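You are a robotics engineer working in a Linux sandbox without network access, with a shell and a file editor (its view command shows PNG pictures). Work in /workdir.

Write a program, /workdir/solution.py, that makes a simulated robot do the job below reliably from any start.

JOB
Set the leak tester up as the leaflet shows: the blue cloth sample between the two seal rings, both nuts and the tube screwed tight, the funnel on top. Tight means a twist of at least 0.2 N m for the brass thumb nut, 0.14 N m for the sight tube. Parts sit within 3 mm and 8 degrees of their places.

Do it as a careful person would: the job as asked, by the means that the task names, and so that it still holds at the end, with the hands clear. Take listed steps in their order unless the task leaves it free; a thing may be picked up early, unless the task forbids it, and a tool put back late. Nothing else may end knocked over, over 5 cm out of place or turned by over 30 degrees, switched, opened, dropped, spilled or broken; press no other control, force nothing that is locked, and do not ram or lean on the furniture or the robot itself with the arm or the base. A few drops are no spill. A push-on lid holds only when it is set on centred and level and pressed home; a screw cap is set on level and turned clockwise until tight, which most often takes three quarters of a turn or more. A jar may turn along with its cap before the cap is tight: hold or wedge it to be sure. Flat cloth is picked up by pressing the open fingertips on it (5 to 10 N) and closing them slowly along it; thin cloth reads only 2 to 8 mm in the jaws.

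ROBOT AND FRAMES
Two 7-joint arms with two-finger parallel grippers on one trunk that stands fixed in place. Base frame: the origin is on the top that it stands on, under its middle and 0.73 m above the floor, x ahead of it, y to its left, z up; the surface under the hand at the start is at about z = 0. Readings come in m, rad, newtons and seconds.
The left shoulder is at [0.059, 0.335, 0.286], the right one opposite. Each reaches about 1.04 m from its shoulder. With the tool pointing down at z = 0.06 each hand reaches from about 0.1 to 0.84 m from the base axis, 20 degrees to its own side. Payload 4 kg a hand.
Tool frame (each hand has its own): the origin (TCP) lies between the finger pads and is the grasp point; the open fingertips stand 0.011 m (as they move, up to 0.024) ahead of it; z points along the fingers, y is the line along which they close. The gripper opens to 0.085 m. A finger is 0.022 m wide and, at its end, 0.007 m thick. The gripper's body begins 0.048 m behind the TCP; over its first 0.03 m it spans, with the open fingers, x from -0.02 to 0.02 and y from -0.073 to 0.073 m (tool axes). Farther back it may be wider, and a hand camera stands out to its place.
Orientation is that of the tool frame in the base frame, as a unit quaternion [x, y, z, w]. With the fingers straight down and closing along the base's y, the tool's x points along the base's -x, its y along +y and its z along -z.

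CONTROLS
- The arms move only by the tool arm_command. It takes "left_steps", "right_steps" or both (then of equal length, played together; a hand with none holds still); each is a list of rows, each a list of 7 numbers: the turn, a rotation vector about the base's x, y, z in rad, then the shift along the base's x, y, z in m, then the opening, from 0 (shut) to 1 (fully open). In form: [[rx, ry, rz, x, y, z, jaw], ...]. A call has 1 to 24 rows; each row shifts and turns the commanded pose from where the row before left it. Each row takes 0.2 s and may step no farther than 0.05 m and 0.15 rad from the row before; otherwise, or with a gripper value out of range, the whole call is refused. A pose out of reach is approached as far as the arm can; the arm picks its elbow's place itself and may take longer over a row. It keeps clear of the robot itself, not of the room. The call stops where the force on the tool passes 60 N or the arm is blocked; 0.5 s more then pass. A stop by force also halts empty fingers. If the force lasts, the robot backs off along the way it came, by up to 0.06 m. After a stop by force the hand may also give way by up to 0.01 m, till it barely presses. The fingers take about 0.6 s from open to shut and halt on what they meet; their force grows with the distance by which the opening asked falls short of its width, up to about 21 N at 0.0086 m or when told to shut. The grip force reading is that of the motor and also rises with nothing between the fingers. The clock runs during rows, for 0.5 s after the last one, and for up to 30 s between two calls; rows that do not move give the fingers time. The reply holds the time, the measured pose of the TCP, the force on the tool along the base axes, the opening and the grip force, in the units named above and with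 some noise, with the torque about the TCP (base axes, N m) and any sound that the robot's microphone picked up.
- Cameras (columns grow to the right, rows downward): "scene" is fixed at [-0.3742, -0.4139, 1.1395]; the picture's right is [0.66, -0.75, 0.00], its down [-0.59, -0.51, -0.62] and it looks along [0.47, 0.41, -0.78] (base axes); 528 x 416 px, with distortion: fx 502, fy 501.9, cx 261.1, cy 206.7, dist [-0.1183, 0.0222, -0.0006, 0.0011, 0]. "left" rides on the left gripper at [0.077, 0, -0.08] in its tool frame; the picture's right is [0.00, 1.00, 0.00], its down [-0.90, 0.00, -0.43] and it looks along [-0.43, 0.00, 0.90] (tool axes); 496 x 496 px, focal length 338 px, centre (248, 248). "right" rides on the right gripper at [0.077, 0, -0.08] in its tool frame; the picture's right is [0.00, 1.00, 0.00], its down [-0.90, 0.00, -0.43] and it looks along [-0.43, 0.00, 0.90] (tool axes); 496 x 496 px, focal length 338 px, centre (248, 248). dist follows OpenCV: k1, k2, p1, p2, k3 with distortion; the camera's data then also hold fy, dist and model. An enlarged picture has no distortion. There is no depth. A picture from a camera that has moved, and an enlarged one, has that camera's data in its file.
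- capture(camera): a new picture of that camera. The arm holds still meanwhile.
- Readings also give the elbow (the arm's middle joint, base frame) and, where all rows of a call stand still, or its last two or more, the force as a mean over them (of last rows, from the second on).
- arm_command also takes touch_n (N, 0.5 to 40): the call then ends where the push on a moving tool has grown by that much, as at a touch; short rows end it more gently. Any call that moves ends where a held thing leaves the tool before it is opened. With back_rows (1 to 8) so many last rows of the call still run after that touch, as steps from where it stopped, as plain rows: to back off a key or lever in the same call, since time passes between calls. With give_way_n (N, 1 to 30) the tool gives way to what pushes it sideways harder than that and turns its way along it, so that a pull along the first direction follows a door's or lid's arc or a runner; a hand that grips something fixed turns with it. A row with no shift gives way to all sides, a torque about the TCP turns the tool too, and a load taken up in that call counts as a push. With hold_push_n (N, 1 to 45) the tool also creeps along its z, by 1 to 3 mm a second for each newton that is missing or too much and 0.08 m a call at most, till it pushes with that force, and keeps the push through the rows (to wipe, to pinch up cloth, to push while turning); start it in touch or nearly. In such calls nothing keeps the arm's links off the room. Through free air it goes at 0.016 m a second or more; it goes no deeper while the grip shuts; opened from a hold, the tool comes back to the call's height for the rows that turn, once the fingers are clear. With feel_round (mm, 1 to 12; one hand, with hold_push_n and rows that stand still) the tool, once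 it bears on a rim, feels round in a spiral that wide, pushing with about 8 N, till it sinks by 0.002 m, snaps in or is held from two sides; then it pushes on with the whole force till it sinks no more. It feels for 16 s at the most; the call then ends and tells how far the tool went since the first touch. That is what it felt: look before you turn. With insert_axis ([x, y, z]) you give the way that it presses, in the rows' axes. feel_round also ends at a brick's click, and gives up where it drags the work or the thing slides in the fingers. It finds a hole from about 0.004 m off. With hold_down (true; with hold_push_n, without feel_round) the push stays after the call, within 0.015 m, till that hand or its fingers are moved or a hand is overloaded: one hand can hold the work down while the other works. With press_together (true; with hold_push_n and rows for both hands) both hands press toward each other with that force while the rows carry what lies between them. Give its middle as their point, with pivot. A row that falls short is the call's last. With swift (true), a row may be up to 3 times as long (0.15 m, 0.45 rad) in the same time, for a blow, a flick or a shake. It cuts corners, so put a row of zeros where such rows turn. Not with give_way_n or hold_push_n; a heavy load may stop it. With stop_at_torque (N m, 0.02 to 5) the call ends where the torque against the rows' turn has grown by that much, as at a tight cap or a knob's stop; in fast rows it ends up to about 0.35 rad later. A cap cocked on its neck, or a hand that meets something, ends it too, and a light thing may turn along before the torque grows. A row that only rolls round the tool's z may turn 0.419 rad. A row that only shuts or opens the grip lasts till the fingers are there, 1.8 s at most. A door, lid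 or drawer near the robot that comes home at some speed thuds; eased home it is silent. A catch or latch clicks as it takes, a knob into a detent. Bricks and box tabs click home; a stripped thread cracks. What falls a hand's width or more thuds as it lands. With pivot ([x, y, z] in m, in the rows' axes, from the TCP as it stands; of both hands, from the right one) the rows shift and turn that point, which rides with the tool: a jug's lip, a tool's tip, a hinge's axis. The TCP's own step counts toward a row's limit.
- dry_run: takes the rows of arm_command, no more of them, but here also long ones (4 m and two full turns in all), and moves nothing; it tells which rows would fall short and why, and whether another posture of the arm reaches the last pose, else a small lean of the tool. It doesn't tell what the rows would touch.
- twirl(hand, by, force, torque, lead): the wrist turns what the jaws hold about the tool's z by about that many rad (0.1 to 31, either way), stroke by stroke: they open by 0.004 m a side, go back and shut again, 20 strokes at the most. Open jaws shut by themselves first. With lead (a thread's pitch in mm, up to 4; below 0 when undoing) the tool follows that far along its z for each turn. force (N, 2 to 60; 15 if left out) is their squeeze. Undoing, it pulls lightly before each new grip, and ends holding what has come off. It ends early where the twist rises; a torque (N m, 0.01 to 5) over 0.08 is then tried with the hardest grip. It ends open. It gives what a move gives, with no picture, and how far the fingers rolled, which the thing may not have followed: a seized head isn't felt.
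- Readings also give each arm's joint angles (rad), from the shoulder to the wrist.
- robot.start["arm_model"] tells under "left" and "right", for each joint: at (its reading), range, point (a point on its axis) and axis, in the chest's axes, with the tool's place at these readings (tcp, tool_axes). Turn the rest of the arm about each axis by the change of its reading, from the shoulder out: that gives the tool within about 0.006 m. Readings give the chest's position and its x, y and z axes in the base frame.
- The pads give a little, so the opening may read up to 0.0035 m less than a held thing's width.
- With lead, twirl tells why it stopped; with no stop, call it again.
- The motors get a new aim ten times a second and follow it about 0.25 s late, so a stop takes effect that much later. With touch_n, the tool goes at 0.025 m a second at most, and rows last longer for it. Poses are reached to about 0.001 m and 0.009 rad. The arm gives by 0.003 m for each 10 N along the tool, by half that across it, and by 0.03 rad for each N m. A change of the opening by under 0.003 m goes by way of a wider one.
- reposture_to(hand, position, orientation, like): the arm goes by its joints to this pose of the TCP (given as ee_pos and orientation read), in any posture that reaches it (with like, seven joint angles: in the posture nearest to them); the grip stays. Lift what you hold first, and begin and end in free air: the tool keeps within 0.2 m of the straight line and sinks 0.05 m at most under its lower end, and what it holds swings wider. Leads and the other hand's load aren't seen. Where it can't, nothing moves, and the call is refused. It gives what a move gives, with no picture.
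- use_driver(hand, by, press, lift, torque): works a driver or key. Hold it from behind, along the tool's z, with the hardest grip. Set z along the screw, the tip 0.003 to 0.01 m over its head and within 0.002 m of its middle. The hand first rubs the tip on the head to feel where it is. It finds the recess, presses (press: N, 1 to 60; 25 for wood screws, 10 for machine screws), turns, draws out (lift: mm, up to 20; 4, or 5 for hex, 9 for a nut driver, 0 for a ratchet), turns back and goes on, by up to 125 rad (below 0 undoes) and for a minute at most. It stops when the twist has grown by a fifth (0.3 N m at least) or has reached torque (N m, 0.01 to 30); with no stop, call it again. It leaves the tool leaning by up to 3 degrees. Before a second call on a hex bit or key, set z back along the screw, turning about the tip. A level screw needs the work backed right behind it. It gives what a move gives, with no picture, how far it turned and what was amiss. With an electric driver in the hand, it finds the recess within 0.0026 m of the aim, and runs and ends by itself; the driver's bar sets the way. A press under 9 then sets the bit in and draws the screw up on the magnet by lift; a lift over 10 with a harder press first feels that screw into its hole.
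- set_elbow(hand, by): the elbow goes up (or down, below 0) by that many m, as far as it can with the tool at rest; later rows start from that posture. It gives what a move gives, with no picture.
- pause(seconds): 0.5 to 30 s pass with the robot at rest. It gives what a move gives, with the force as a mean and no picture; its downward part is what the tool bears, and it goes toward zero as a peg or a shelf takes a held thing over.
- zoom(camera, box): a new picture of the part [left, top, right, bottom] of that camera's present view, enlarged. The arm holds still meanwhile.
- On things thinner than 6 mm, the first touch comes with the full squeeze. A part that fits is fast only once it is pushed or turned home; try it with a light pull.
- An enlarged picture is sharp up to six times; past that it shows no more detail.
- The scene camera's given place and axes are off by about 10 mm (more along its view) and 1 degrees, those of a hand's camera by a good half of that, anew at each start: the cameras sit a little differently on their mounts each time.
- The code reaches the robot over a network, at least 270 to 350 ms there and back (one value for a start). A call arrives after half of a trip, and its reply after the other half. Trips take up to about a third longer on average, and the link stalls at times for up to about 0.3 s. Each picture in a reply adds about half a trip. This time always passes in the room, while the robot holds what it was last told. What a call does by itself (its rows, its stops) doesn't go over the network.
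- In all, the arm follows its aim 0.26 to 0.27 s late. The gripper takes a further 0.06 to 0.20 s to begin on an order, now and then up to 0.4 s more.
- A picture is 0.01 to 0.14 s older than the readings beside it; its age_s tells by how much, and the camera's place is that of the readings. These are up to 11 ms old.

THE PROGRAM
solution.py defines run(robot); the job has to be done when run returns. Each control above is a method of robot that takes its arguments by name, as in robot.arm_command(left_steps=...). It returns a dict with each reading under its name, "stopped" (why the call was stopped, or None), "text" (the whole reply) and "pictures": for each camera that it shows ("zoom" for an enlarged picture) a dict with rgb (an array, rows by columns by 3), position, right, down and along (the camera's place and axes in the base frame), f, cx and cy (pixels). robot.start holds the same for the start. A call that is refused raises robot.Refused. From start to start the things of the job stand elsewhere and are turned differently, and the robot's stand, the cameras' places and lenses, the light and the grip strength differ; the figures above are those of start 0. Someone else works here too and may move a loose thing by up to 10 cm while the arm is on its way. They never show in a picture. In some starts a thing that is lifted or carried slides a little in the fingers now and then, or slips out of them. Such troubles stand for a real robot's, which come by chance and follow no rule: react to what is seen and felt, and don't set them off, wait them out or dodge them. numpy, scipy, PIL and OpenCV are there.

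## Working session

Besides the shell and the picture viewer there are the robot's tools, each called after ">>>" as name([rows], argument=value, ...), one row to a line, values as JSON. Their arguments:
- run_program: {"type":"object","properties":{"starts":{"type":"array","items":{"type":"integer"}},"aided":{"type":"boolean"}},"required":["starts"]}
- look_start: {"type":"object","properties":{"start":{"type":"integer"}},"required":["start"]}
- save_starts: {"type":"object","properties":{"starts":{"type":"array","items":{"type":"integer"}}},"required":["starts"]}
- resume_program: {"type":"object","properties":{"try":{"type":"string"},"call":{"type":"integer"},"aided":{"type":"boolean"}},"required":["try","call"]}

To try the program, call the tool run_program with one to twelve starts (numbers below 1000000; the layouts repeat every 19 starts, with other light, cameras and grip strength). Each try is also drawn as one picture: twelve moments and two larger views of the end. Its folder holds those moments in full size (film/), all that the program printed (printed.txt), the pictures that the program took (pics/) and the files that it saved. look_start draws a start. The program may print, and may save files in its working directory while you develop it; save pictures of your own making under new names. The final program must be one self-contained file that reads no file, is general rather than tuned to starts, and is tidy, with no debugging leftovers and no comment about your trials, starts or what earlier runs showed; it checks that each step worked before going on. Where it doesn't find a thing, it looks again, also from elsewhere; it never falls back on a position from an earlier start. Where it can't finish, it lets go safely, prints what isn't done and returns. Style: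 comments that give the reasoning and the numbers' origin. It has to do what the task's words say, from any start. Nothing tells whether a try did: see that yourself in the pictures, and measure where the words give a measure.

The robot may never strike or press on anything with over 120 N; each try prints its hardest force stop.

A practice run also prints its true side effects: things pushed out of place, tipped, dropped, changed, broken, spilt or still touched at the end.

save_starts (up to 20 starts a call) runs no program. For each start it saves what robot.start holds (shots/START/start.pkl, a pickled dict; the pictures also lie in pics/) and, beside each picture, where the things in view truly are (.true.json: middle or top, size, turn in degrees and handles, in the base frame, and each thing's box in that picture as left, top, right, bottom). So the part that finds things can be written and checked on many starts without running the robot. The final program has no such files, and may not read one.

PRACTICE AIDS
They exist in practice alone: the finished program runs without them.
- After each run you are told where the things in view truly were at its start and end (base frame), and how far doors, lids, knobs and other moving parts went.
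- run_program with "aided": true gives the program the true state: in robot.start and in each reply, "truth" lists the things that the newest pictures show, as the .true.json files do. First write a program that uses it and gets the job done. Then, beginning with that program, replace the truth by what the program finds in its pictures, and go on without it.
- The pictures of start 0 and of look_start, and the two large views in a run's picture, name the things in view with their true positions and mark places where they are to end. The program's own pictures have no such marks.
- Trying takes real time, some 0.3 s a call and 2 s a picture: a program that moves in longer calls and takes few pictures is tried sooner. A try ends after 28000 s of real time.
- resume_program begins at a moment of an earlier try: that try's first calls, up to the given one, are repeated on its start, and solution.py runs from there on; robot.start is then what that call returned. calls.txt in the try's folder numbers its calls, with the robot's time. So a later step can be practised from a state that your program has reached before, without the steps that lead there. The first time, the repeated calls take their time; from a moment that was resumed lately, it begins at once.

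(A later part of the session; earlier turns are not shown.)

```bash
cd /workdir && cat src/g_job.py
```

```text
# ---------------------------------------------------------------- the job

class Step(typing.NamedTuple):
    """A step of the leaflet; lengths in mm, heights above the table."""
    name: str
    x: float            # along the base
    seat: float         # the part's underside when it is home
    entry: float        # the top of what guides it there
    guide: str
    start: float = 0    # for a screwed part: its underside where the thread takes
    pitch: float = 0
    twist: float = 0    # to tighten it with (N m): half again what the job asks for


STEPS = [
    Step('drip cup', 0, 15, 21, 'base'),
    Step('spacer post', -STUD, 15, 98, 'base'),
    Step('spacer post', STUD, 15, 98, 'base'),
    Step('pinned plate', 0, 55, 98, 'base'),
    Step('seal ring', 0, 64, 77.5, 'pinned plate'),
    Step('sample hoop', 0, 69, 77.5, 'pinned plate'),
    Step('seal ring', 0, 74, 77.5, 'pinned plate'),
    Step('socket plate', 0, 79, 98, 'base'),
    Step('thumb nut', -STUD, 88, 98, 'base', 93.6, 1, 0.3),
    Step('thumb nut', STUD, 88, 98, 'base', 93.6, 1, 0.3),
    Step('sight tube', 0, 88, 100, 'socket plate', 98, 2, 0.21),
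    Step('funnel', 0, 212, 228, 'sight tube'),
]
WANTED = collections.Counter(['leaflet', 'base', 'parts board', *(step.name for step in STEPS)])
# Where the hands look for things: arm, azimuth from its shoulder (outward positive), the wrist's radius, lean.
LOOKOUTS = [(1, -0.8, 0.26, 0.25), (1, -0.1, 0.26, 0.25), (0, -0.7, 0.26, 0.25), (0, 0.0, 0.26, 0.25), (0, 0.7, 0.26, 0.25),
            (0, 1.2, 0.27, 0.0), (0, 0.3, 0.42, 0.25), (0, -0.3, 0.42, 0.25), (0, -1.2, 0.27, 0.0),
            (1, -1.2, 0.27, 0.0), (1, -0.5, 0.42, 0.25), (1, 0.5, 0.27, 0.1)]


class Job:
    def __init__(self, robot):
        self.robot = robot
        self.arms = [Arm(robot, 'left'), Arm(robot, 'right')]
        self.bench = Bench([(0, 0), *(arm.shoulder for arm in self.arms)])
        self.arm = self.arms[0]     # the one at work
        self.part = None            # the thing it works on
        self.in_hand = None         # that thing's pose in the tool's frame, while it is held
        self.done = {}              # step: its part on the tester
        self.loose = set()          # steps whose part is on but not yet tight

    # -- getting about

    def held(self):
        return [self.part] if self.in_hand else []

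    def clearance(self, poses):
        space, gap = Space(self.bench, *self.held()), max(self.arm.gap, self.arm.jaw * FULL_GAP)
        return (space.clearance(pose, gap, self.in_hand and (self.part.shape, self.in_hand)) for pose in poses)

    def travel(self, goal):
        """Takes the lowest route that is clear, so that a part that slips out has not far to fall."""
        arm, asked = self.arm, 0
        ends = list(zip((arm.pose, goal), self.clearance((arm.pose, goal))))
        for height, pull_in in itertools.product(min(arm.pose.p[2], goal.p[2]) + np.arange(12) * 0.03, (0, 0.08)):
            route = arm.route(arm.pose, goal, height, pull_in)
            margins = [min(0.018, *(clear - 3 * MM + 0.1 * length(pose.p - end.p) for end, clear in ends)) for pose in route]
            if asked < 6 and all(clear > margin for clear, margin in zip(self.clearance(route), margins)):
                asked += 1
                if arm.can_follow(route):
                    arm.follow(route)
                    if not arm.stopped and length(arm.pose.p - goal.p) < 0.01:
                        return True
                    arm.failures.append(goal)
                    raise Trouble(f'the {arm.side} hand was held up on its way: {arm.stopped}')
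        return False

    def travel_near(self, poses, margin=0.02):
        """Goes to the first of these poses that is possible."""
        poses = [pose for pose in poses if self.arm.strain(pose) < math.inf]
        return any(clear > margin and self.travel(pose) for pose, clear in zip(poses, self.clearance(poses)))

    def go(self, goal):
        if not self.travel(goal):
            self.arm.failures.append(goal)
            raise Trouble(f'the {self.arm.side} hand finds no way to {goal.p.round(2)}')

    def rise(self, height=RISE):
        self.arm.straight(self.arm.pose.moved(Z * height), step=0.012)

    def park(self, arm):
        """Moves the arm to its own side, as far round as the wall allows."""
        if not arm.parked:
            self.arm = arm
            self.travel_near([arm.posed(a * arm.outward, 0.28, 0.3, arm.outward) for a in np.arange(1.0, -0.5, -0.2)], 0.03)
            arm.parked = True

    def use(self, arm):
        self.park(self.arms[arm is self.arms[0]])
        self.arm, arm.parked = arm, False

    # -- looking for things

    def look_at(self, point, distance, twist, aside=0.0, half_width=None):
        """A picture of the point from high up (the tube may stand anywhere), near that twist if the arm can."""
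        options = []
        for more, lean in itertools.product(np.arange(-3, 4) * 0.4, (0.0, 0.25, -0.25, 0.5)):
            tool = Pose(R=tool_axes(bearing(point - self.arm.shoulder) - twist - more, lean))
            tool = tool.moved(point - (tool * CAMERA)((aside, -0.1 * distance, distance)))
            options.append((abs(more) + abs(lean) + self.arm.strain(tool), tool))
        if self.travel_near([tool for _, tool in sorted(options, key=lambda option: option[0]) if tool.p[2] > 0.19]):
            return [self.arm.look(point if half_width else None, half_width)]
        return []

    def look_round(self, lookouts, offset=0.0):
        views = []
        for index, azimuth, radius, lean in lookouts:
            self.use(self.arms[index])
            azimuth = (azimuth - offset) * self.arm.outward
            pointing = heading(azimuth) * math.sin(lean) - Z * math.cos(lean)
            if self.travel_near([self.arm.posed(azimuth, radius, 0.31, 0.0, pointing)]):
                views.append(self.arm.look())
        return views

    def recognise(self, views, names=tuple(LOOKS)):
        """Looks in the pictures for what is missing of these; returns whether all is there now."""
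        chart = Chart(views, [(t.shape, t.pose) for t in self.bench.things if t.name in ('leaflet', 'column')])
        for name in names:
            if len(self.bench.all(name)) < WANTED[name]:
                find(self.bench, chart, name, WANTED[name] - len(self.bench.all(name)))
                dev('find', name, [(t.middle.round(3), round(t.pose.axis[2], 2), round(t.dev[0], 2)) for t in self.bench.all(name) if not t.fitted])  # DEV
        return all(len(self.bench.all(name)) == WANTED[name] for name in names)

    def survey(self):
        """Finds the leaflet first, since it tells where the wall is, then the base, then all the rest."""
        TAG[0] = 'start'  # DEV
        views = [arm.view(self.robot.start['pictures'][arm.side]) for arm in self.arms]
        TAG[0] = 'survey'  # DEV
        for self.arm in self.arms:
            if not self.recognise(views, ['leaflet']):
                for azimuth in (bearing(self.arm.wrist(self.arm.pose)), -0.7 * self.arm.outward):
                    if self.travel_near([self.arm.posed(azimuth, 0.27, 0.33)]):
                        views.append(self.arm.look())
        views += self.look_round(LOOKOUTS[:5])
        if not self.recognise(views, ['leaflet', 'base']):
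            views += self.look_round(LOOKOUTS, 0.3)
            self.recognise(views, ['leaflet', 'base'])
        if not self.bench.one('base'):
            raise Trouble('the base is nowhere to be seen')
        TAG[0] = 'calib'  # DEV
        for arm in self.arms:
            self.calibrate(arm, [view for view in views if view.mount is arm.mount])
        for leaflet in self.bench.all('leaflet'):
            likeness(self.bench, leaflet, views)
        TAG[0] = 'survey2'  # DEV
        self.recognise(views + self.look_round(LOOKOUTS[:4:-1]))

    def calibrate(self, arm, views):
        """The cameras sit some 5 mm off their given places. The base, seen from all round, tells how."""
        self.use(arm)
        for more in (0.0, 0.4):
            for twist, distance, aside in ((-1.6, 0.3, 0.06), (-0.5, 0.36, -0.09), (0.5, 0.3, 0.08), (1.6, 0.3, -0.05)):
                views += self.look_at(self.bench.one('base').pose(Z * 0.03), distance, twist + more, aside, 0.125)
            fit = calibrate(self.bench, views)
            dev('calib', arm.side, len(views), (arm.mount * 1e3).round(1), round(fit, 2))  # DEV
            if fit > 0.7:
                return
            arm.mount[:] = 0
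        raise Trouble(f'the {arm.side} camera does not show the base as it should')

    def close_views(self, point):
        return [view for twist in (-0.9, 0.9) for view in self.look_at(point * (1, 1, 0) + Z * 0.02, 0.36, twist)]

    def seek(self, step):
        """Looks for the step's part: where it was last, then all round, then all round from other places."""
        TAG[0] = 'seek'  # DEV
        views = self.close_views(self.part.middle) if self.part else []
        self.part = None
        for offset in (None, 0.0, 0.3):
            if offset is not None:
                views += self.look_round(LOOKOUTS, offset)
            if self.fell_into_place(step, views):
                return
            self.recognise(views, [step.name])
            if any(not t.fitted for t in self.bench.all(step.name)):
                return
        raise Lost(f'the {step.name} is nowhere to be seen')

    def fell_into_place(self, step, views):
        thing = Thing(step.name, self.seat(step).moved(Z * max(0, step.start - step.seat) * MM))
        thing.fitted, expected = True, thing.pose
        if likeness(self.bench, thing, views) < 0.8 or not near(thing.pose, expected):
            return False
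        self.bench.things.append(thing)
        self.done[step] = thing
        return True

    # -- handling

    def beside(self, hover):
        """Poses near this one that give a second angle of view."""
        shifts = [hover.R @ shift * (1, 1, 0) + Z * 0.02 for shift in (Y * 0.07, Y * -0.07, X * 0.06, X * -0.06)]
        shifts[:2] = sorted(shifts[:2], key=lambda shift: length(hover.p + shift - self.arm.pose.p))
        return [hover.moved(shift) for shift in (*shifts, Z * 0.08)]

    def reach(self, grip):
        """Measures the part from close by and brings the open fingers round it."""
        arm, thing = self.arm, self.part
        arm.jaw = min(1.0, (width(thing.name) + PLAY) / FULL_GAP)
        hover, half_width = (thing.pose * grip).moved(Z * RISE), thing.shape.size / 2 + 0.012
        views = [arm.look(thing.middle, half_width)] if self.travel_near(self.beside(hover), 0.015) else []
        self.go(hover)
        views.append(arm.look(thing.middle, half_width))
        pose, match = locate(self.bench, thing, views, 0.012)
        dev('found', ((pose.p - thing.pose.p) * 1e3).round(1), 'z %.1f' % (pose.p[2] * 1e3), pose.axis.round(2), round(match, 2))  # DEV
        if match < 0.4:
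            raise Trouble(f'the {thing.name} is not where it was')
        thing.pose = pose
        grasp = pose * grip
        arm.settle(grasp.moved(Z * RISE), 1.5 * MM, 5 * MM)
        arm.straight(grasp.moved(Z * 2 * MM), touch_n=5)
        if arm.stopped:
            arm.failures.append(grasp)
            raise Trouble(f'the fingers met something on their way to the {thing.name}')
        arm.settle(grasp, 0.4 * MM, 0.5 * MM)

    def pick(self, grip):
        arm, thing = self.arm, self.part
        self.reach(grip)
        seen = arm.pose.inverse() * thing.pose
        arm.open_to(0)
        dev('gap %.1f' % (arm.gap * 1e3), ((seen.p - grip.inverse().p) * 1e3).round(1), arm.force)  # DEV
        if not -5 * MM < arm.gap - width(thing.name) < 2 * MM:
            raise Trouble(f'the fingers closed to {arm.gap / MM:.0f} mm and not on the {thing.name}')
        # Closing brings the part to the middle between the pads and squares it with them.
        self.in_hand = grip.inverse().moved((seen.p - grip.inverse().p) * (1, 0, 1))
        self.rise()

    def carried(self):
        return self.arm.pose * self.in_hand

    def check_hold(self, view):
        """Measures how the part sits in the fingers: it may have slid down or swung about the closing line."""
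        body, start, (x, y, z) = [(self.part.shape, Pose())], self.carried(), self.arm.pose.R.T
        tips = Pose(self.arm.pose(Z * (fingertip(self.arm.gap) - 4 * MM)))

        def judged(pose):
            return search([view], body, [pose], 0, 1)[0], pose

        match, pose = judged(refine([view], body, start, freedoms([x * MM, y * 0.3 * MM, z * 0.3 * MM], [y * 0.01]))[0])
        guesses = [tips.moved(Z * -down, y * angle) * tips.inverse() * start
                   for down in np.arange(0, 0.013, 0.001) for angle in np.arange(-5, 6) * 0.06]
        free = freedoms([x * 2 * MM, y * 0.3 * MM, z * 2 * MM], [y * 0.05])
        slid = judged(refine([view], body, search([view], body, guesses, 0, 1)[1], free)[0])
        dev('hold', (start.local(pose.p) * 1e3).round(1), turn_of(start.R.T @ pose.R)[1].round(2), round(match, 2), 'slid', (start.local(slid[1].p) * 1e3).round(1), turn_of(start.R.T @ slid[1].R)[1].round(2), round(slid[0], 2))  # DEV
        if slid[0] > match + 0.08:
            match, pose = slid
        self.in_hand = self.arm.pose.inverse() * pose

    def check_tester(self, views, span=0.006):
        """Measures where the tester stands now; returns whether the pictures show it there."""
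        base, parts = self.bench.one('base').pose, self.bench.tester()
        bodies = [(t.shape, base.inverse() * t.pose) for t in parts]
        others = self.bench.bodies(*parts, *self.held()) + [(t.shape, self.carried()) for t in self.held()]
        _, pose = search(views, bodies, [base * level(0, 0, 0, a * span) for a in (0, -5, 5)], span, span / 10, others)
        pose, fit = refine(views, bodies, pose, freedoms([X * 0.01, Y * 0.01], [Z * 0.02]), others)
        dev('tester', ((pose.p - base.p) * 1e3)[:2].round(1), '%.3f' % wrap(pose.yaw - base.yaw), round(fit, 2))  # DEV
        if fit > 0.5:
            self.move_tester(pose)
        return fit > 0.5

    def move_tester(self, pose):
        change = pose * self.bench.one('base').pose.inverse()
        for part in self.bench.tester():
            part.pose = change * part.pose

    def find_tester(self):
        """Looks for the tester afresh, in case it has been moved."""
        TAG[0] = 'seek tester'  # DEV
        base = self.bench.one('base').pose
        views = self.close_views(base.p)
        rest = Bench([])
        rest.things = self.bench.others(*self.bench.tester(), *self.held())
        find(rest, Chart(views, []), 'base', 1)
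        for found in rest.all('base'):
            self.move_tester(min(found.pose, found.pose * level(0, 0, 0, math.pi), key=lambda p: abs(wrap(p.yaw - base.yaw))))
        self.check_tester(views)

    def seat(self, step):
        guide, base = self.bench.one(step.guide), self.bench.one('base').pose
        centre = guide.pose((0, 0, guide.shape.high[2]))
        return level(*centre[:2], step.seat * MM, base.yaw) * level(step.x * MM, 0)

    def press_down(self, floor, push=4):
        """Lets the hand creep down, which holds its line better than rows do, till the part is borne.

        Returns how far above that floor it then is. The creep is 1.6 mm a row.
        """
        arm = self.arm
        for _ in range(5):
            before = self.carried().p[2]
            arm.play(arm.still(int(np.clip(4 + (before - floor) / (1.6 * MM), 4, 24))), hold_push_n=push, insert_axis=[0, 0, -1])
            now = self.carried().p[2]
            if arm.stopped or arm.force[2] > push / 2 or before - now < 0.5 * MM or now < floor - 4 * MM:
                break
        dev('press %.1f' % (now * 1e3), arm.force)  # DEV
        return now - floor

    def let_go(self, play):
        self.part.pose, self.in_hand = self.carried(), None
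        self.arm.open_to(width(self.part.name) + play)

    def stand_down(self, planner, rest):
        """Leaves the part on a free spot of the table."""
        arm, thing = self.arm, self.part
        _, end = planner.standing(arm, self.in_hand.inverse(), rest)
        if not end:
            raise Trouble(f'there is no free spot for the {thing.name}')
        self.go(end.moved(Z * 0.04) * self.in_hand.inverse())
        self.check_hold(arm.look(self.carried()(thing.shape.middle), thing.shape.size / 2 + 0.005))
        above = end.moved(Z * 8 * MM) * self.in_hand.inverse()
        arm.straight(above, touch_n=5)
        if not arm.stopped:
            arm.settle(above, 2 * MM, 3 * MM)
        self.press_down(end.p[2], 3)
        self.let_go(PLAY)
        thing.pose = at_rest(self.bench, thing, thing.pose)
        self.rise()

    def fit(self, planner, step):
        """Puts the part in the hand onto the tester."""
        arm, thing, end = self.arm, self.part, planner.seatings[self.arm][1]
        spin = self.seat(step).inverse() * end
        high, low = max(step.entry, 98) + 20, step.start or step.seat

        def tool_for(z):
            return standing(self.seat(step) * spin, z * MM) * self.in_hand.inverse()

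        # A plate or the funnel hides its seat from right above.
        views = []
        if thing.shape.size > 0.08 and step.name != 'sight tube' and self.travel_near(self.beside(tool_for(high)), 0.015):
            views.append(arm.look(self.seat(step).p, 0.11))
            there = self.check_tester(views)
        self.go(tool_for(high))
        view = arm.look(self.seat(step).p + Z * 0.02 if not views else self.carried()(thing.shape.middle), 0.09)
        self.check_hold(view)
        if not (there if views else self.check_tester([view])):
            self.find_tester()
            self.go(tool_for(high))
        arm.settle(tool_for(high), 1.5 * MM, 5 * MM)
        arm.straight(tool_for(step.entry + 5), step=0.012)
        arm.settle(tool_for(step.entry + 5), 0.35 * MM, 1.5 * MM)
        short = self.press_down(low * MM)
        if short > 2 * MM:
            arm.play(arm.still(2), hold_push_n=8, feel_round=3)
            short = self.press_down(low * MM)
        if abs(short) > 2.5 * MM:
            arm.failures.append(arm.pose)
            raise Trouble(f'the {step.name} stops {short / MM:.0f} mm above its place')
        if step.twist:
            thing.pose, self.in_hand = self.carried(), None
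            self.screw(step)
        else:
            self.let_go(RELEASE)
        thing.pose, thing.fitted = self.seat(step) * spin, True
        self.rise(max(RISE, (high - step.seat) * MM))
        self.check_seat(step)

    def check_seat(self, step):
        thing = self.part
        view = self.arm.look(thing.middle, thing.shape.size / 2 + 0.01)
        free = freedoms([X * 2 * MM, Y * 2 * MM], [X * 0.003, Y * 0.003, Z * 0.02])
        pose, fit = refine([view], [(thing.shape, Pose())], thing.pose, free, self.bench.bodies(thing), COARSE + FINE)
        dev('seated', ((pose.p - thing.pose.p) * 1e3)[:2].round(1), round(fit, 2))  # DEV
        if fit < 0.45 or not near(pose, thing.pose):
            raise Trouble(f'the {step.name} does not sit as it should')
        thing.pose = pose
        self.done[step] = thing

    # -- threads

    def twirl(self, step, angle):
        """Turns the part on by that angle at most; returns how far it went and whether it is tight."""
        arm, rolled = self.arm, 0.0
        while rolled < angle - 0.3:
            reply = self.robot.twirl(hand=arm.side, by=min(angle - rolled, 31), torque=step.twist, lead=step.pitch)
            arm.read(reply)
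            arm.jaw = min(1.0, arm.gap / FULL_GAP + 0.01)
            rolled += max(reply['fingers rolled'], 0.5)
            dev('twirl %.1f' % ((arm.pose * grip_on(step.name).inverse()).p[2] * 1e3), (arm.stopped or '')[:60], reply['fingers rolled'], reply['strokes'], 'gap %.0f' % (arm.gap * 1e3), [k for k in reply if not k.startswith(('left', 'right', 'chest')) and k not in ('stopped', 'text', 'pictures', 'clock', 'strokes', 'fingers rolled', 'truth')])  # DEV
            if arm.stopped and 'torque' in arm.stopped:
                return rolled, True
            if arm.stopped:
                raise Trouble(f'turning the {step.name}: {arm.stopped}')
        return rolled, False

    def screw(self, step):
        """Runs the part in the fingers down its thread.

        The socket plate rocks on the rings, so the first nut stops half a turn short till the second is on.
        """
        angle = (step.start - step.seat) / step.pitch * 2 * math.pi
        first = step.name == 'thumb nut' and not any(done.name == step.name for done in self.done)
        rolled, tight = self.twirl(step, angle - math.pi if first else 2 * angle)
        self.arm.open_to(width(step.name) + PLAY)
        if not (first or tight):
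            raise Trouble(f'the {step.name} turns without getting tight')

    def tighten(self, step):
        self.part = self.done[step]
        planner = Planner(self.bench, self.arms, self.part, self.part.pose)
        arm = min(planner.takers, key=lambda arm: planner.seatings[arm][0] + 0.3 * arm.parked)
        self.use(arm)
        self.part.pose = planner.seatings[arm][1]
        self.reach(grip_on(step.name))
        rolled, tight = self.twirl(step, 40)
        self.arm.open_to(width(step.name) + PLAY)
        self.rise()

    # -- a step

    def attempt(self, step, regrip):
        rest = None
        if not self.in_hand:
            if all(t.fitted for t in self.bench.all(step.name)) or self.part and self.part not in self.bench.things:
                self.seek(step)
                if step in self.done:
                    return
            plans = [(*Planner(self.bench, self.arms, t, self.seat(step)).best(), t) for t in self.bench.all(step.name) if not t.fitted]
            cost, plan, self.part = min(plans, key=lambda plan: plan[0])
            if not plan:
                raise Trouble(f'no hand can take the {step.name} where it lies')
            arm, self.part.pose, grip, rest = plan
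            dev('\n%d' % self.robot.clock, step.name, arm.side, 'relay' if rest else '', 'cost %.1f lean %.1f' % (cost, turn_of(grip.R @ DOWN)[1]))  # DEV
            self.use(arm)
            TAG[0] = 'pick ' + step.name  # DEV
            self.pick(grip)
            self.rest = rest
        TAG[0] = 'place ' + step.name  # DEV
        self.part.pose = self.carried()
        planner = Planner(self.bench, self.arms, self.part, self.seat(step))
        if self.rest or regrip or self.arm not in planner.takers:
            self.stand_down(planner, self.rest or resting(step.name, 0))
        else:
            self.fit(planner, step)

    def recover(self):
        """Gets the hand clear. A part that it doesn't hold may be anywhere now."""
        arm = self.arm
        if self.in_hand and arm.gap < EMPTY:
            self.part.pose, self.in_hand = self.carried(), None
        if not self.in_hand:
            arm.open_to(arm.gap + RELEASE)
            if self.part in self.bench.things:
                self.bench.things.remove(self.part)
        self.rise(max(0.02, 0.17 - arm.pose.p[2]))

    def do(self, step):
        failures = 0
        for _ in range(12):
            try:
                self.attempt(step, failures % 3 == 2)
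            except Trouble as trouble:
                print(f'{step.name}: {trouble}')
                failures += 1
                try:
                    self.recover()
                except Trouble:
                    self.recover()
            if step in self.done:
                return
        raise Lost(f'the {step.name} could not be fitted')

    def run(self):
        self.survey()
        for i, step in enumerate(STEPS):
            self.do(step)
            if i == 9:
                TAG[0] = 'tighten'  # DEV
                self.tighten(STEPS[8])
                self.tighten(STEPS[9])
        TAG[0] = 'end'  # DEV
        self.check_tester(self.close_views(self.bench.one('base').pose.p))
        for arm in self.arms:
            self.park(arm)


class Lost(Exception):
    pass


def near(pose, place):
    """Within what the job allows: 3 mm and 8 degrees."""
    return length(pose.p - place.p) < 3 * MM and pose.axis @ place.axis > math.cos(math.radians(8))
```

```bash
cd /workdir && cat src/c_vision.py src/d_find.py
```

```text
# ---------------------------------------------------------------- fitting shapes to pictures

CAMERA = Pose((0.077, 0, -0.08), turn(Y * -math.asin(0.43)) @ turn(Z * math.pi / 2))    # in the tool's frame


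class View:
    """A hand camera's picture, placed by the tool's reading so that what it shows is in the frame the hand
    moves in. mount (the camera's error, shift and turn) is shared with the arm: earlier pictures gain
    from a later calibration."""

    def __init__(self, picture, tool, gap, mount):
        self.rgb, self.mount = picture['rgb'], mount
        self.image = cv2.GaussianBlur(self.rgb.astype(np.float32), (0, 0), 0.8)
        self.given = tool * CAMERA
        self.hand = fingers_shape(round(gap / MM)), tool
        self.f = picture['f']
        self.centre = np.array([picture['cx'], picture['cy']]) - 0.5
        self.size = np.array(self.rgb.shape[1::-1])

    def camera(self, change=0.0):
        mount = self.mount + change
        return self.given * Pose(mount[:3], turn(mount[3:]))

    def project(self, P, camera=None):
        c = (camera or self.camera()).local(P)
        return c[..., :2] / np.maximum(c[..., 2:], MM) * self.f + self.centre

    def ground(self, pixels, z):
        """Where the pixels' rays meet the height z."""
        camera = self.camera()
        rays = np.insert((pixels - self.centre) / self.f, 2, 1, axis=-1) @ camera.R.T
        return camera.p + rays * (z - camera.p[2]) / np.minimum(rays[..., 2:], -0.01)

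    def pixel(self, point):
        """A pixel's width at that point."""
        return length(self.camera().p - point) / self.f

    def shows(self, P, others=()):
        """Which points are in the picture and hidden neither by the hand nor by the other (shape, pose)."""
        pixels, eye = self.project(P), self.camera().p
        seen = ((pixels > 3) & (pixels < self.size - 4)).all(1)
        for shape, pose in (self.hand, *others):
            seen[seen] = ~shape.hides(pose.local(P[seen]), pose.local(eye))
        return seen

    def uncovered(self, bodies):
        """1 where the picture shows neither the hand nor one of the bodies."""
        mask, camera, (hand, tool) = np.ones(self.size[::-1], np.float32), self.camera(), self.hand
        for P in [*tool(hand.corners).reshape(-1, 8, 3), *(pose(shape.skin) for shape, pose in bodies)]:
            P = P[camera.local(P)[:, 2] > 2 * MM]
            if len(P):
                cv2.fillConvexPoly(mask, cv2.convexHull(self.project(P).clip(-9999, 9999).astype(np.int32)), 0)
        return cv2.erode(mask, np.ones((5, 5)), borderValue=0)

    def grain(self):
        """The usual gradient, which is the camera's noise since most of a picture is smooth."""
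        xx, yy, _ = gradient_products(self.image)
        return max(0.3, math.sqrt(np.median(xx + yy)))

    def field(self):
        return edge_field(self.image, self.grain)

    def tints(self):
        """Per pixel, as logarithms: its green against the table's, its red and its blue against its green."""
        red, green, blue = cv2.split(np.log(self.image + 5))
        return np.dstack([green - np.median(green[self.uncovered([]) > 0]), red - green, blue - green])


def gradient_products(image):
    gx, gy = (cv2.Sobel(image, cv2.CV_32F, *d, scale=0.125) for d in ((1, 0), (0, 1)))
    return [cv2.transform(product, np.ones((1, 3))) for product in (gx * gx, gy * gy, gx * gy)]


def edge_field(image, grain):
    """Edge directions as vectors of the doubled angle: 1 long on a clear edge of any colour, 0 on grain."""
    xx, yy, xy = gradient_products(image)
    energy = xx + yy + (4 * grain) ** 2
    return cv2.merge([(xx - yy) / energy, 2 * xy / energy])


def doubled(normals):
    return np.stack([normals[..., 0] ** 2 - normals[..., 1] ** 2, 2 * normals[..., 0] * normals[..., 1]], -1)


def sample(image, pixels, border=cv2.BORDER_REPLICATE):
    pixels = pixels.astype(np.float32)
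    return cv2.remap(image, pixels[..., 0], pixels[..., 1], cv2.INTER_LINEAR, borderMode=border)


def outline(view, bodies, pose, others=(), spacing=6):
    """The visible edge points of bodies [(shape, pose in the frame)] with that frame at pose:
    in the frame, in the picture, and the edges' normals there."""
    eye, placed = view.camera().p, [(shape, pose * at) for shape, at in bodies]
    points, directions = [], []
    for i, (shape, at) in enumerate(placed):
        P, T = shape.edges(at.local(eye), spacing * view.pixel(at(shape.middle)))
        seen = view.shows(at(P), [*placed[:i], *placed[i + 1:], *others])
        points.append(at(P[seen]))
        directions.append(T[seen] @ at.R.T)
    P, T = np.vstack(points), np.vstack(directions)
    pixels = view.project(P)
    return pose.local(P), pixels, unit(view.project(P + 0.1 * MM * T) - pixels)[:, ::-1] * (-1, 1)


def search(views, bodies, guesses, span, step, others=()):
    """Slides each guess over the table by up to span; returns the best score (0 to 1) and its pose."""
    line = np.arange(-int(span / step), int(span / step) + 1) * step
    shifts = np.array([(x, y, 0) for x in line for y in line])
    best = -1.0, guesses[0]
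    for guess in guesses:
        total, count = np.zeros(len(shifts)), 0
        for view in views:
            P, _, normals = outline(view, bodies, guess, others, spacing=4)
            pick = np.linspace(0, len(P) - 1, min(len(P), 200)).astype(int)
            if len(pick):
                found = sample(view.field, view.project(guess(P[pick]) + shifts[:, None]), cv2.BORDER_CONSTANT)
                total += np.einsum('spk,pk->s', found, doubled(normals[pick]))
                count += len(pick)
        score = total.max() / (count + 10)      # a handful of points proves nothing
        if score > best[0]:
            best = score, guess.moved(shifts[total.argmax()])
    return best


def nearest_edges(view, pixels, normals, reach):
    """For each point: how many pixels along its normal the likeliest edge lies, and whether there is one."""
    steps = np.arange(-math.ceil(reach) - 2, math.ceil(reach) + 3)
    lines = pixels[:, None] + normals[:, None] * steps[:, None]
    colours = sum(sample(view.image, lines + k * normals[:, None, ::-1] * (-1, 1)) for k in (-2, 0, 2)) / 3
    slope = np.linalg.norm(colours[:, 2:] - colours[:, :-2], axis=2) / 2
    before, here, after, steps = slope[:, :-2], slope[:, 1:-1], slope[:, 2:], steps[2:-2]
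    peak = (here >= before) & (here > after) & (here > 2 * view.grain)
    at = np.arange(len(pixels)), (peak * np.sqrt(here) * np.exp(-(steps / reach) ** 2)).argmax(1)
    between = 0.5 * (before - after)[at] / np.minimum((before - 2 * here + after)[at], -1e-6)
    return steps[at[1]] + between * peak[at], peak[at]


def freedoms(shifts=(), turns=()):
    """Ways in which a fit may move a pose: directions whose lengths tell how far is plausible."""
    return np.array([np.r_[s, 0, 0, 0] for s in shifts] + [np.r_[0, 0, 0, t] for t in turns])


SLIDE = freedoms([X * 0.02, Y * 0.02])
SLIDE_AND_TURN = freedoms([X * 0.02, Y * 0.02], [Z * 0.2])
COARSE, FINE = (3, 2, 1.5, 1), (2, 1.2, 0.7, 0.5)
MOUNT_ERROR = np.array([5 * MM] * 3 + [0.01] * 3)   # as given for the hand cameras


def refine(views, bodies, start, free, others=(), reaches=FINE, calibrate=False):
    """Fits the pose to the nearest edges, looking less far (mm) in each round; with calibrate also
    the camera's mount. Returns the pose and the share of the outline that lies on edges."""
    n = len(free)
    x = np.zeros(n + 6 * calibrate)

    def pose_at(x):
        change = x[:n] @ free
        return start.moved(change[:3], change[3:])

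    def pixels_at(x, view, P):
        return view.project(pose_at(x)(P), view.camera(x[n:] * MOUNT_ERROR if calibrate else 0.0))

    outlines = [(view, *outline(view, bodies, start, others)) for view in views]
    outlines = [(view, P, normals, view.pixel(start(P.mean(0))) / MM) for view, P, _, normals in outlines if len(P) > 8]
    if not outlines:
        return start, 0.0
    for reach in reaches:
        slopes, errors, found, widths = [], [], [], []
        for view, P, normals, mm in outlines:
            pixels = pixels_at(x, view, P)
            offset, there = nearest_edges(view, pixels, normals, max(reach / mm, 1.5))
            slopes.append(np.column_stack([((pixels_at(x + d, view, P) - pixels) * normals).sum(1) * 1e3 * mm
                                           for d in np.eye(len(x)) * 1e-3]))
            errors.append(offset * mm)
            found.append(there)
            widths.append(np.full(len(P), max(reach / 3, mm / 2)))
        J, error, found, width = np.vstack(slopes), *map(np.concatenate, (errors, found, widths))
        step = np.zeros(len(x))
        for _ in range(6):
            # Neighbouring points err together: a picture counts as 30 independent measurements.
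            weight = found / (width ** 2 + (error - J @ step) ** 2) * 30 * len(outlines) / len(error)
            step = np.linalg.solve((J.T * weight) @ J + np.eye(len(x)), (J.T * weight) @ error - x)
        x += step
    if calibrate:
        views[0].mount += x[n:] * MOUNT_ERROR
    return pose_at(x), float(np.mean(found & (abs(error - J @ step) < 2 * width)))


# ---------------------------------------------------------------- finding things

class Thing:
    def __init__(self, name, pose):
        self.name, self.shape, self.pose = name, SHAPES[name], pose
        self.fitted = False     # whether it is on the tester by now

    @property
    def middle(self):
        return self.pose(self.shape.middle)

    def overlap(self, others):
        """The largest share by which it and one of the others fill the same space."""
        return max(a.shape.holds(a.pose.local(b.pose(b.shape.filling))).mean()
                   for other in others for a, b in ((self, other), (other, self)))


class Bench:
    """What is known to stand on the table."""

    def __init__(self, columns):
        self.things = [Thing('column', level(*p[:2])) for p in columns]

    def all(self, name):
        return [t for t in self.things if t.name == name]

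    def one(self, name):
        return next(iter(self.all(name)), None)

    def others(self, *without):
        return [t for t in self.things if t not in without]

    def bodies(self, *without):
        return [(t.shape, t.pose) for t in self.others(*without)]

    def tester(self):
        return [t for t in self.things if t.fitted or t.name == 'base']

    def front(self):
        """The frame on the table at the leaflet's front edge; y points to the wall."""
        leaflet = self.one('leaflet')
        return leaflet and Pose(leaflet.pose.p, leaflet.pose.R @ SHEET.T)

    def floors(self, thing, anywhere=False):
        """The heights at which a thing can rest where it is, or anywhere."""
        if thing.fitted:
            return [thing.pose.p[2]]
        heights = {0.0}
        for other in self.things if thing.name in GRIPS else ():
            beyond = abs(other.pose.local(thing.middle)[:2]) - other.shape.high[:2]
            if other is not thing and (anywhere or beyond.max() < 0.01):
                heights |= {round(other.pose.p[2] + z * MM, 3) for z in TOPS.get(other.name, ())}
        return sorted(heights)


class Chart:
    """The edges in some pictures, laid on level planes and averaged: on each plane only what lies at its
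    height coincides. What the bodies hide is left out."""
    CELL = 3 * MM
    CORNER = np.array([-0.12, -0.6, 0.0])
    CELLS = 320, 480    # along x and y: all that the hands can reach
    BORDER = 80

    def __init__(self, views, bodies):
        self.sources = [(view, view.uncovered(bodies)) for view in views]
        self.layer = functools.cache(self.layer)

    def layer(self, index):
        """How well each cell at that height matches an edge (percent), for eight directions of the edge."""
        fine = self.CELL / 2
        total = np.zeros((2 * self.CELLS[1], 2 * self.CELLS[0], 3), np.float32)
        for view, mask in self.sources:
            corners = view.ground(view.size * np.array([(0, 0), (0, 1), (1, 0), (1, 1)]), index * self.CELL)
            corners = np.clip((corners - self.CORNER)[:, :2] / fine, 0, total.shape[1::-1]).astype(int)
            (i, j), (w, h) = corners.min(0), np.ptp(corners, axis=0)
            if min(w, h) < 2:
                continue
            camera, (cx, cy) = view.camera(), view.centre
            plane = np.c_[X * fine, Y * fine, self.CORNER + np.array([i - 0.5, j - 0.5, 2 * index]) * fine - camera.p]
            warp = np.array([[view.f, 0, cx], [0, view.f, cy], [0, 0, 1]]) @ camera.R.T @ plane
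            image, seen = (cv2.warpPerspective(source, warp, (w, h), flags=cv2.INTER_LINEAR | cv2.WARP_INVERSE_MAP,
                                               borderMode=cv2.BORDER_REPLICATE) for source in (view.image, mask))
            total[j:j + h, i:i + w] += cv2.merge([*(part * seen for part in cv2.split(edge_field(image, view.grain))), seen])
        a, b, count = cv2.split(total)
        a, b = (100 * part / (count + 0.3) for part in (a, b))
        matches = (-a * math.cos(k * math.pi / 4) - b * math.sin(k * math.pi / 4) for k in range(8))
        return [np.pad(cv2.dilate(match, np.ones((2, 2)))[1::2, 1::2].astype(np.int16), self.BORDER) for match in matches]

    def peaks(self, shape, rest, yaws, count):
        """The likeliest poses of a shape that rests so, each with its match."""
        size, (w, h) = shape.size, self.CELLS
        P, T = shape.edges(rest.local(Z * 0.4), max(min(size / 20, 8 * MM), 2.5 * MM))
        P, T = rest(P), T @ rest.R.T
        P, T = (a[(abs(T[:, 2]) < 0.9) & (P[:, 2] < (0.16 if size < 0.3 else 0.08))] for a in (P, T))
        best, best_yaw = np.zeros((2, h, w), np.int16)
        for n, yaw in enumerate(yaws):
            score = np.zeros_like(best)
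            cells = np.round(P @ turn(Z * yaw).T / self.CELL + (self.BORDER, self.BORDER, 0)).astype(int)
            directions = np.round((np.arctan2(T[:, 1], T[:, 0]) + yaw) * 8 / math.pi).astype(int) % 8
            for (i, j, k), direction in zip(cells.tolist(), directions):
                score += self.layer(k)[direction][j:j + h, i:i + w]
            best_yaw[score > best] = n
            best = np.maximum(best, score)
        found = []
        for _ in range(count):
            _, score, _, (i, j) = cv2.minMaxLoc(best)
            found.append((score / len(P) / 100, level(*self.CORNER + np.array([i, j, 0]) * self.CELL, yaws[best_yaw[j, i]]) * rest))
            cv2.circle(best, (i, j), int(min(size / 3, 0.05) / self.CELL), 0, -1)
        return found


def resting(name, tilt, floor=0.0):
    """The thing tipped by that angle, with its middle over the origin and its lowest point on the floor."""
    if name == 'leaflet':
        return Pose(R=SHEET)
    shape, R = SHAPES[name], turn(Y * tilt)
    sunk = (shape.skin @ R[2]).min() if tilt else 0.0
    return Pose(Z * (floor - sunk) - R @ shape.middle * (1, 1, 0), R)


def standing(pose, z):
    """The same pose, set upright at that height."""
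    return Pose((*pose.p[:2], z), swing(pose.axis, Z) @ pose.R)


def is_round(thing):
    """Whether it looks the same when turned on the table."""
    return not len(thing.shape.boxes) and abs(thing.pose.axis[2]) > 0.9


def at_rest(bench, thing, pose):
    """The nearest pose in which the thing rests on something level."""
    tilt = min(np.radians(LOOKS[thing.name].tilts), key=lambda tilt: abs(math.cos(tilt) - pose.axis[2]))
    R = swing(pose.axis, heading(bearing(pose.axis)) * math.sin(tilt) + Z * math.cos(tilt)) @ pose.R
    x, y, _ = pose(thing.shape.middle) - R @ thing.shape.middle
    poses = [Pose((x, y, resting(thing.name, tilt, floor).p[2]), R) for floor in bench.floors(thing)]
    return min(poses, key=lambda p: abs(p.p[2] - pose.p[2]) + 0.4 * Thing(thing.name, p).overlap(bench.others(thing)))


def locate(bench, thing, views, span):
    """Measures a thing that is within span of its known pose. Returns the pose and how well it matches."""
    body, others = [(thing.shape, Pose())], bench.bodies(thing)

    def fitted(start, free, *rounds):
        for reaches in rounds:
            start, _ = refine(views, body, start, free, others, reaches)
        return start, search(views, body, [start], 0, 1, others)[0]

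    turns = [0.0] if is_round(thing) else np.arange(-3, 4) * span / 3 / thing.shape.size
    about = Pose(thing.middle)
    guesses = [about * level(0, 0, 0, a) * about.inverse() * thing.pose for a in turns]
    _, pose = search(views, body, guesses, span, span / 12, others)
    if thing.name not in GRIPS:
        return fitted(pose, SLIDE_AND_TURN, (5, 3, 2, 1.5))
    free = fitted(pose, freedoms([X * 0.01, Y * 0.01, Z * 0.004], [X * 0.1, Y * 0.1, Z * 0.1]), COARSE, FINE)
    flat = fitted(at_rest(bench, thing, free[0]), SLIDE_AND_TURN, COARSE, FINE)
    return free if free[1] > flat[1] + 0.06 else flat   # it may lean on something, but must show that clearly


def likeness(bench, thing, views):
    """How well the pictures bear out a thing near its pose (1: as usual). Sets the pose to the one measured."""
    P, others = thing.pose(thing.shape.filling), bench.bodies(thing)
    shown = [(view, P[view.shows(P, others)]) for view in views]
    shown = sorted(((view, Q) for view, Q in shown if len(Q) > len(P) / 2),
                   key=lambda entry: entry[0].pixel(thing.middle) / len(entry[1]))[:4]
    tints = [np.median(sample(view.tints, view.project(Q)[None])[0], 0) for view, Q in shown]
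    if sum((abs(tint - LOOKS[thing.name].tint) < TINT_RANGE).all() for tint in tints) < max(len(shown) / 2, 1):
        return 0.0
    if thing.name in GRIPS:
        thing.pose, match = locate(bench, thing, [view for view, _ in shown], 6 * MM)
        match *= 1 if len(shown) > 1 else 0.85
    else:   # large things are plain in one picture, and are sought before the cameras agree
        thing.pose, match = max((locate(bench, thing, [view], 0.015) for view, _ in shown[:2]), key=lambda way: way[1])
    return match / LOOKS[thing.name].match


def find(bench, chart, name, count):
    """Adds to the bench up to so many more things of that name, as far as the chart's pictures show them."""
    def best(least):
        chosen = []
        for match, thing in sorted(found, key=lambda entry: -entry[0]):
            if match > least and thing.overlap(bench.things + chosen) < 0.12:
                chosen.append(thing)
        return chosen[:count]

    found = []
    views = [view for view, _ in chart.sources]
    for tilt, floor in itertools.product(np.radians(LOOKS[name].tilts), bench.floors(Thing(name, Pose()), anywhere=True)):
        model = Thing(name, resting(name, tilt, floor))
        yaws = np.arange(0, math.pi * (1 if name in SAME_BOTH_WAYS else 2), 0.014 / min(model.shape.size, 0.35))
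        for match, pose in chart.peaks(model.shape, model.pose, [0.0] if is_round(model) else yaws, 5):
            thing = Thing(name, pose)
            if match > 0.35 and floor in bench.floors(thing) and thing.overlap(bench.things) < 0.12:
                found.append((likeness(bench, thing, views) * (0.9 if tilt else 1), thing))
                thing.dev = found[-1][0], match  # DEV
        if len(best(0.9)) == count:     # beyond doubt: the rarer ways to rest needn't be tried
            break
    bench.dev = found  # DEV
    bench.things += best(0.73)


def calibrate(bench, views):
    """Finds how one hand's camera sits on its mount from its pictures of the base; returns how well they fit.

    First the base is sought in each picture alone, since the errors are larger than its edges are apart.
    """
    base = bench.one('base')
    body, others, centre = [(base.shape, Pose())], bench.bodies(base), base.pose(Z * 0.015)
    slopes, errors = [np.eye(8)], [np.zeros(8)]
    for view in views:
        match, seen = search([view], body, [base.pose * level(0, 0, 0, a) for a in (-0.03, 0, 0.03)], 0.02, 1.5 * MM, others)
        if match > 0.3:     # unknown: the base's x and y, and the mount; each picture tells to about 2 mm
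            pixels = np.array([view.project(centre + x[:2] @ SLIDE[:, :3], view.camera(x[2:] * MOUNT_ERROR))
                               for x in np.eye(9, 8)]) * view.pixel(centre) / (2 * MM)
            slopes.append((pixels[:8] - pixels[8]).T)
            errors.append(view.project(seen(Z * 0.015)) * view.pixel(centre) / (2 * MM) - pixels[8])
    x = np.linalg.lstsq(np.vstack(slopes), np.concatenate(errors), rcond=None)[0]
    views[0].mount += x[2:] * MOUNT_ERROR
    pose = base.pose.moved(x[:2] @ SLIDE[:, :3])
    for reaches in ((5, 3.5, 2.5, 2), FINE, FINE[1:]):
        pose, fit = refine(views, body, pose, SLIDE_AND_TURN, others, reaches, calibrate=True)
    base.pose = pose
    return fit
```

```bash
cd /workdir && cat dev/p1.py dev/main.py dev/devlog.py dev/off.py dev/v2.py mk.sh build.py; ls runs
```

```text
# planner on all layouts, from the truths
exec(open('/workdir/dev/f1.py').read().split("if __name__")[0].replace("exec(open('/workdir/dev/f0.py').read())",""))
for f in('e_arm','f_plan','g_job'): exec(compile(open(f'/workdir/src/{f}.py').read(),f,'exec'))
def layout(s):
    th={}
    for run in glob.glob('/workdir/runs/011_*')+glob.glob('/workdir/runs/012_*')+glob.glob('/workdir/runs/006_*'):
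        if int(run.split('start')[1])%19==s:
            for k,ts in pickle.load(open(run+'/log.pkl','rb'))[1]:
                if k<22:
                    for t in ts: th.setdefault((NAMES.get(t['name'],t['name']),len([1 for (n,i),u in th.items() if n==NAMES.get(t['name'],t['name']) and i==0 and length(np.subtract(u['centre'],t['centre']))>.01])),t)
    for c in('scene','left','right'):
        for t in json.load(open(f'/workdir/shots/{s}/pics/000_{c}.true.json'))['things']:
            th.setdefault((NAMES.get(t['name'],t['name']),len([1 for (n,i),u in th.items() if n==NAMES.get(t['name'],t['name']) and i==0 and length(np.subtract(u['centre'],t['centre']))>.01])),t)
    out=[]
    for (n,i),t in th.items():
        if i>=WANTED[n]: continue
        p=truth_pose(n,t)
        if n=='funnel' and t['tilt']>20:
            a={4:-29,13:-30,15:-60}[s]*np.pi/180;R=turn(Z*a)@turn(Y*np.radians(t['tilt']));p=Pose(t['centre']-R@SHAPES[n].middle,R)
        out.append(Thing(n,p))
    return out
class R:
    def __init__(s,i): s.start=pickle.load(open(f'/workdir/shots/{i}/start.pkl','rb'))
def simulate(job,step,thing=None):
    o=''
    for k in range(4):
        loose=[t for t in job.bench.all(step.name) if not t.fitted]
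        if not loose: return '?'
        cost,plan,t,pl=min(((*(pl:=Planner(job.bench,job.arms,t,job.seat(step))).best(),t,pl) for t in loose),key=lambda p:p[0])
        if not plan: return o+'NONE'
        arm,pose,grip,rest=plan
        o+='%s%.1f'%(arm.side[0],cost)
        for a in job.arms: a.parked=a is not arm
        if not rest: t.pose,t.fitted=pl.seatings[arm][1],True; return o
        o+='/%.1f>'%turn_of(grip.R@DOWN)[1]
        t.pose=pl.standing(arm,grip,rest)[1]
    return o+'LOOP'
if __name__=='__main__':
  for s in map(int,sys.argv[1:]):
    job=Job(R(s));job.bench.things+=layout(s);t0=time.time();out=[]
    for step in STEPS:
        r=simulate(job,step)
        if r in '?' or 'NONE' in r:
            t=Thing(step.name,job.seat(step));t.fitted=True;job.bench.things=[t]+job.bench.things
        out.append(r)
    print(s,*out,'%.0fs'%(time.time()-t0),flush=True)
def run(robot):
    robot=spy(robot)
    np.set_printoptions(suppress=True,linewidth=200,legacy='1.25')
    job=Job(robot)
    try: job.run()
    except BaseException: print(traceback.format_exc()[-700:])
    print('\nclock',robot.clock,'done',len(job.done)); print('\n'*1500)
    dump()


import pickle, traceback
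LOG=[];TAG=['']
TRUE={}
NAMES={'tester base':'base','brass thumb nut':'thumb nut','tester leaflet':'leaflet'}
def spy(robot):
    """wraps the robot so that the truth of every reply is kept"""
    class Spy:
        start=robot.start;Refused=robot.Refused;calls=0;clock=0
        def __getattr__(s,n):
            def call(**k):
                r=getattr(robot,n)(**k);Spy.calls+=1;Spy.clock=r.get('clock',Spy.clock)
                if 'truth' in r and r['pictures']: TRUTHS.append((len(LOG),r['truth']))
                return r
            return call
    TRUTHS.append((0,robot.start.get('truth',[])))
    return Spy()
TRUTHS=[]
def dump():
    for l in LOG:
        l['picture']=dict(l['picture']);l['picture']['rgb']=cv2.imencode('.png',l['picture']['rgb'])[1]
    pickle.dump((LOG,TRUTHS),open('log.pkl','wb'))
def dev(*a): print(*a, end=' | ')
# offline helpers: exec the src modules, load logs
import pickle,glob,sys,os,time,json
for f in ['a_geom','b_parts','c_vision','d_find']:
    if os.path.exists(f'/workdir/src/{f}.py'): exec(compile(open(f'/workdir/src/{f}.py').read(),f'src/{f}.py','exec'))
NAMES={'tester base':'base','brass thumb nut':'thumb nut','tester leaflet':'leaflet'}
np.set_printoptions(precision=2,suppress=True,linewidth=170)
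def load(run,own_mount=False):
    LOG,TR=pickle.load(open(f'{run}/log.pkl','rb'))[:2]
    mounts={'left':np.zeros(6),'right':np.zeros(6)};out=[]
    for i,l in enumerate(LOG):
        p=dict(l['picture']);p['rgb']=cv2.imdecode(p['rgb'],1)
        v=View(p,Pose(*l['pose']),l['gap'],l['mount'].copy() if own_mount else mounts[l['side']])
        v.tag=l['tag'];v.side=l['side'];v.i=i;v.tool=Pose(*l['pose']);v.gap=l['gap'];v.logged=l['mount']
        v.truth=[t for k,ts in TR if k==i for t in ts]
        out.append(v)
    things={}
    for k,ts in TR:
        for t in ts: things.setdefault((NAMES.get(t['name'],t['name']),tuple(np.round(t['centre'],2))),t)
    return out,[(k[0],t) for k,t in things.items()]
def tpose(name,t):
    return level(*t['centre'][:2],t['foot_top_z'][0],np.radians(t['yaw']))
def draw(view,bodies,pose,scale=2,img=None,col=(255,0,0),others=(),spacing=5):
    if img is None: img=cv2.resize(view.rgb,None,fx=scale,fy=scale,interpolation=cv2.INTER_CUBIC)
    P,px,n=outline(view,bodies,pose,others,spacing)
    for p in px: cv2.circle(img,tuple(int(round(c)) for c in (p+.5)*scale-.5),1 if scale>1 else 0,col,-1)
    return img
def save(imgs,name,cols=2):
    h=max(i.shape[0] for i in imgs);w=max(i.shape[1] for i in imgs);rows=(len(imgs)+cols-1)//cols
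    S=np.zeros((rows*h,cols*w,3),np.uint8)
    for k,i in enumerate(imgs): S[k//cols*h:k//cols*h+i.shape[0],k%cols*w:k%cols*w+i.shape[1]]=i
    cv2.imwrite(f'/workdir/v/{name}.png',S[...,::-1])
exec(open('/workdir/dev/off.py').read())
run=sys.argv[1];pat=sys.argv[2];a=int(sys.argv[3]);b=int(sys.argv[4])
views,things=load(f'/workdir/runs/{run}')
ims=[]
for v in views:
    if pat in v.tag:
        im=v.rgb.copy(); cv2.putText(im,f'{v.i} {v.tag} {v.side}',(5,15),0,.5,(255,255,0),1); ims.append(im)
print(len(ims))
save(ims[a:b],sys.argv[5] if len(sys.argv)>5 else 'a',4)
#!/bin/bash
cd /workdir; python3 build.py src/a_geom.py src/b_parts.py src/c_vision.py src/d_find.py src/e_arm.py src/f_plan.py src/g_job.py dev/devlog.py ${@:-dev/main.py}
import sys,re
files=sys.argv[1:]
final='--final' in files
files=[f for f in files if f!='--final']
txt=''.join(open(f).read() for f in files)
if final: txt=''.join(l for l in txt.splitlines(True) if not l.rstrip().endswith('# DEV'))
open('solution.py','w').write(txt)
compile(txt,'solution.py','exec')
002_start0
003_start0
004_start0
005_start0
006_start0
006_start7
006_start8
007_start0
007_start13
007_start5
008_start2
009_start2
010_start2
011_start20
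011_start22
011_start23
011_start24
011_start25
011_start26
011_start27
011_start29
011_start30
011_start32
011_start34
011_start36
012_start1
012_start13
012_start2
012_start4
012_start5
012_start7
```

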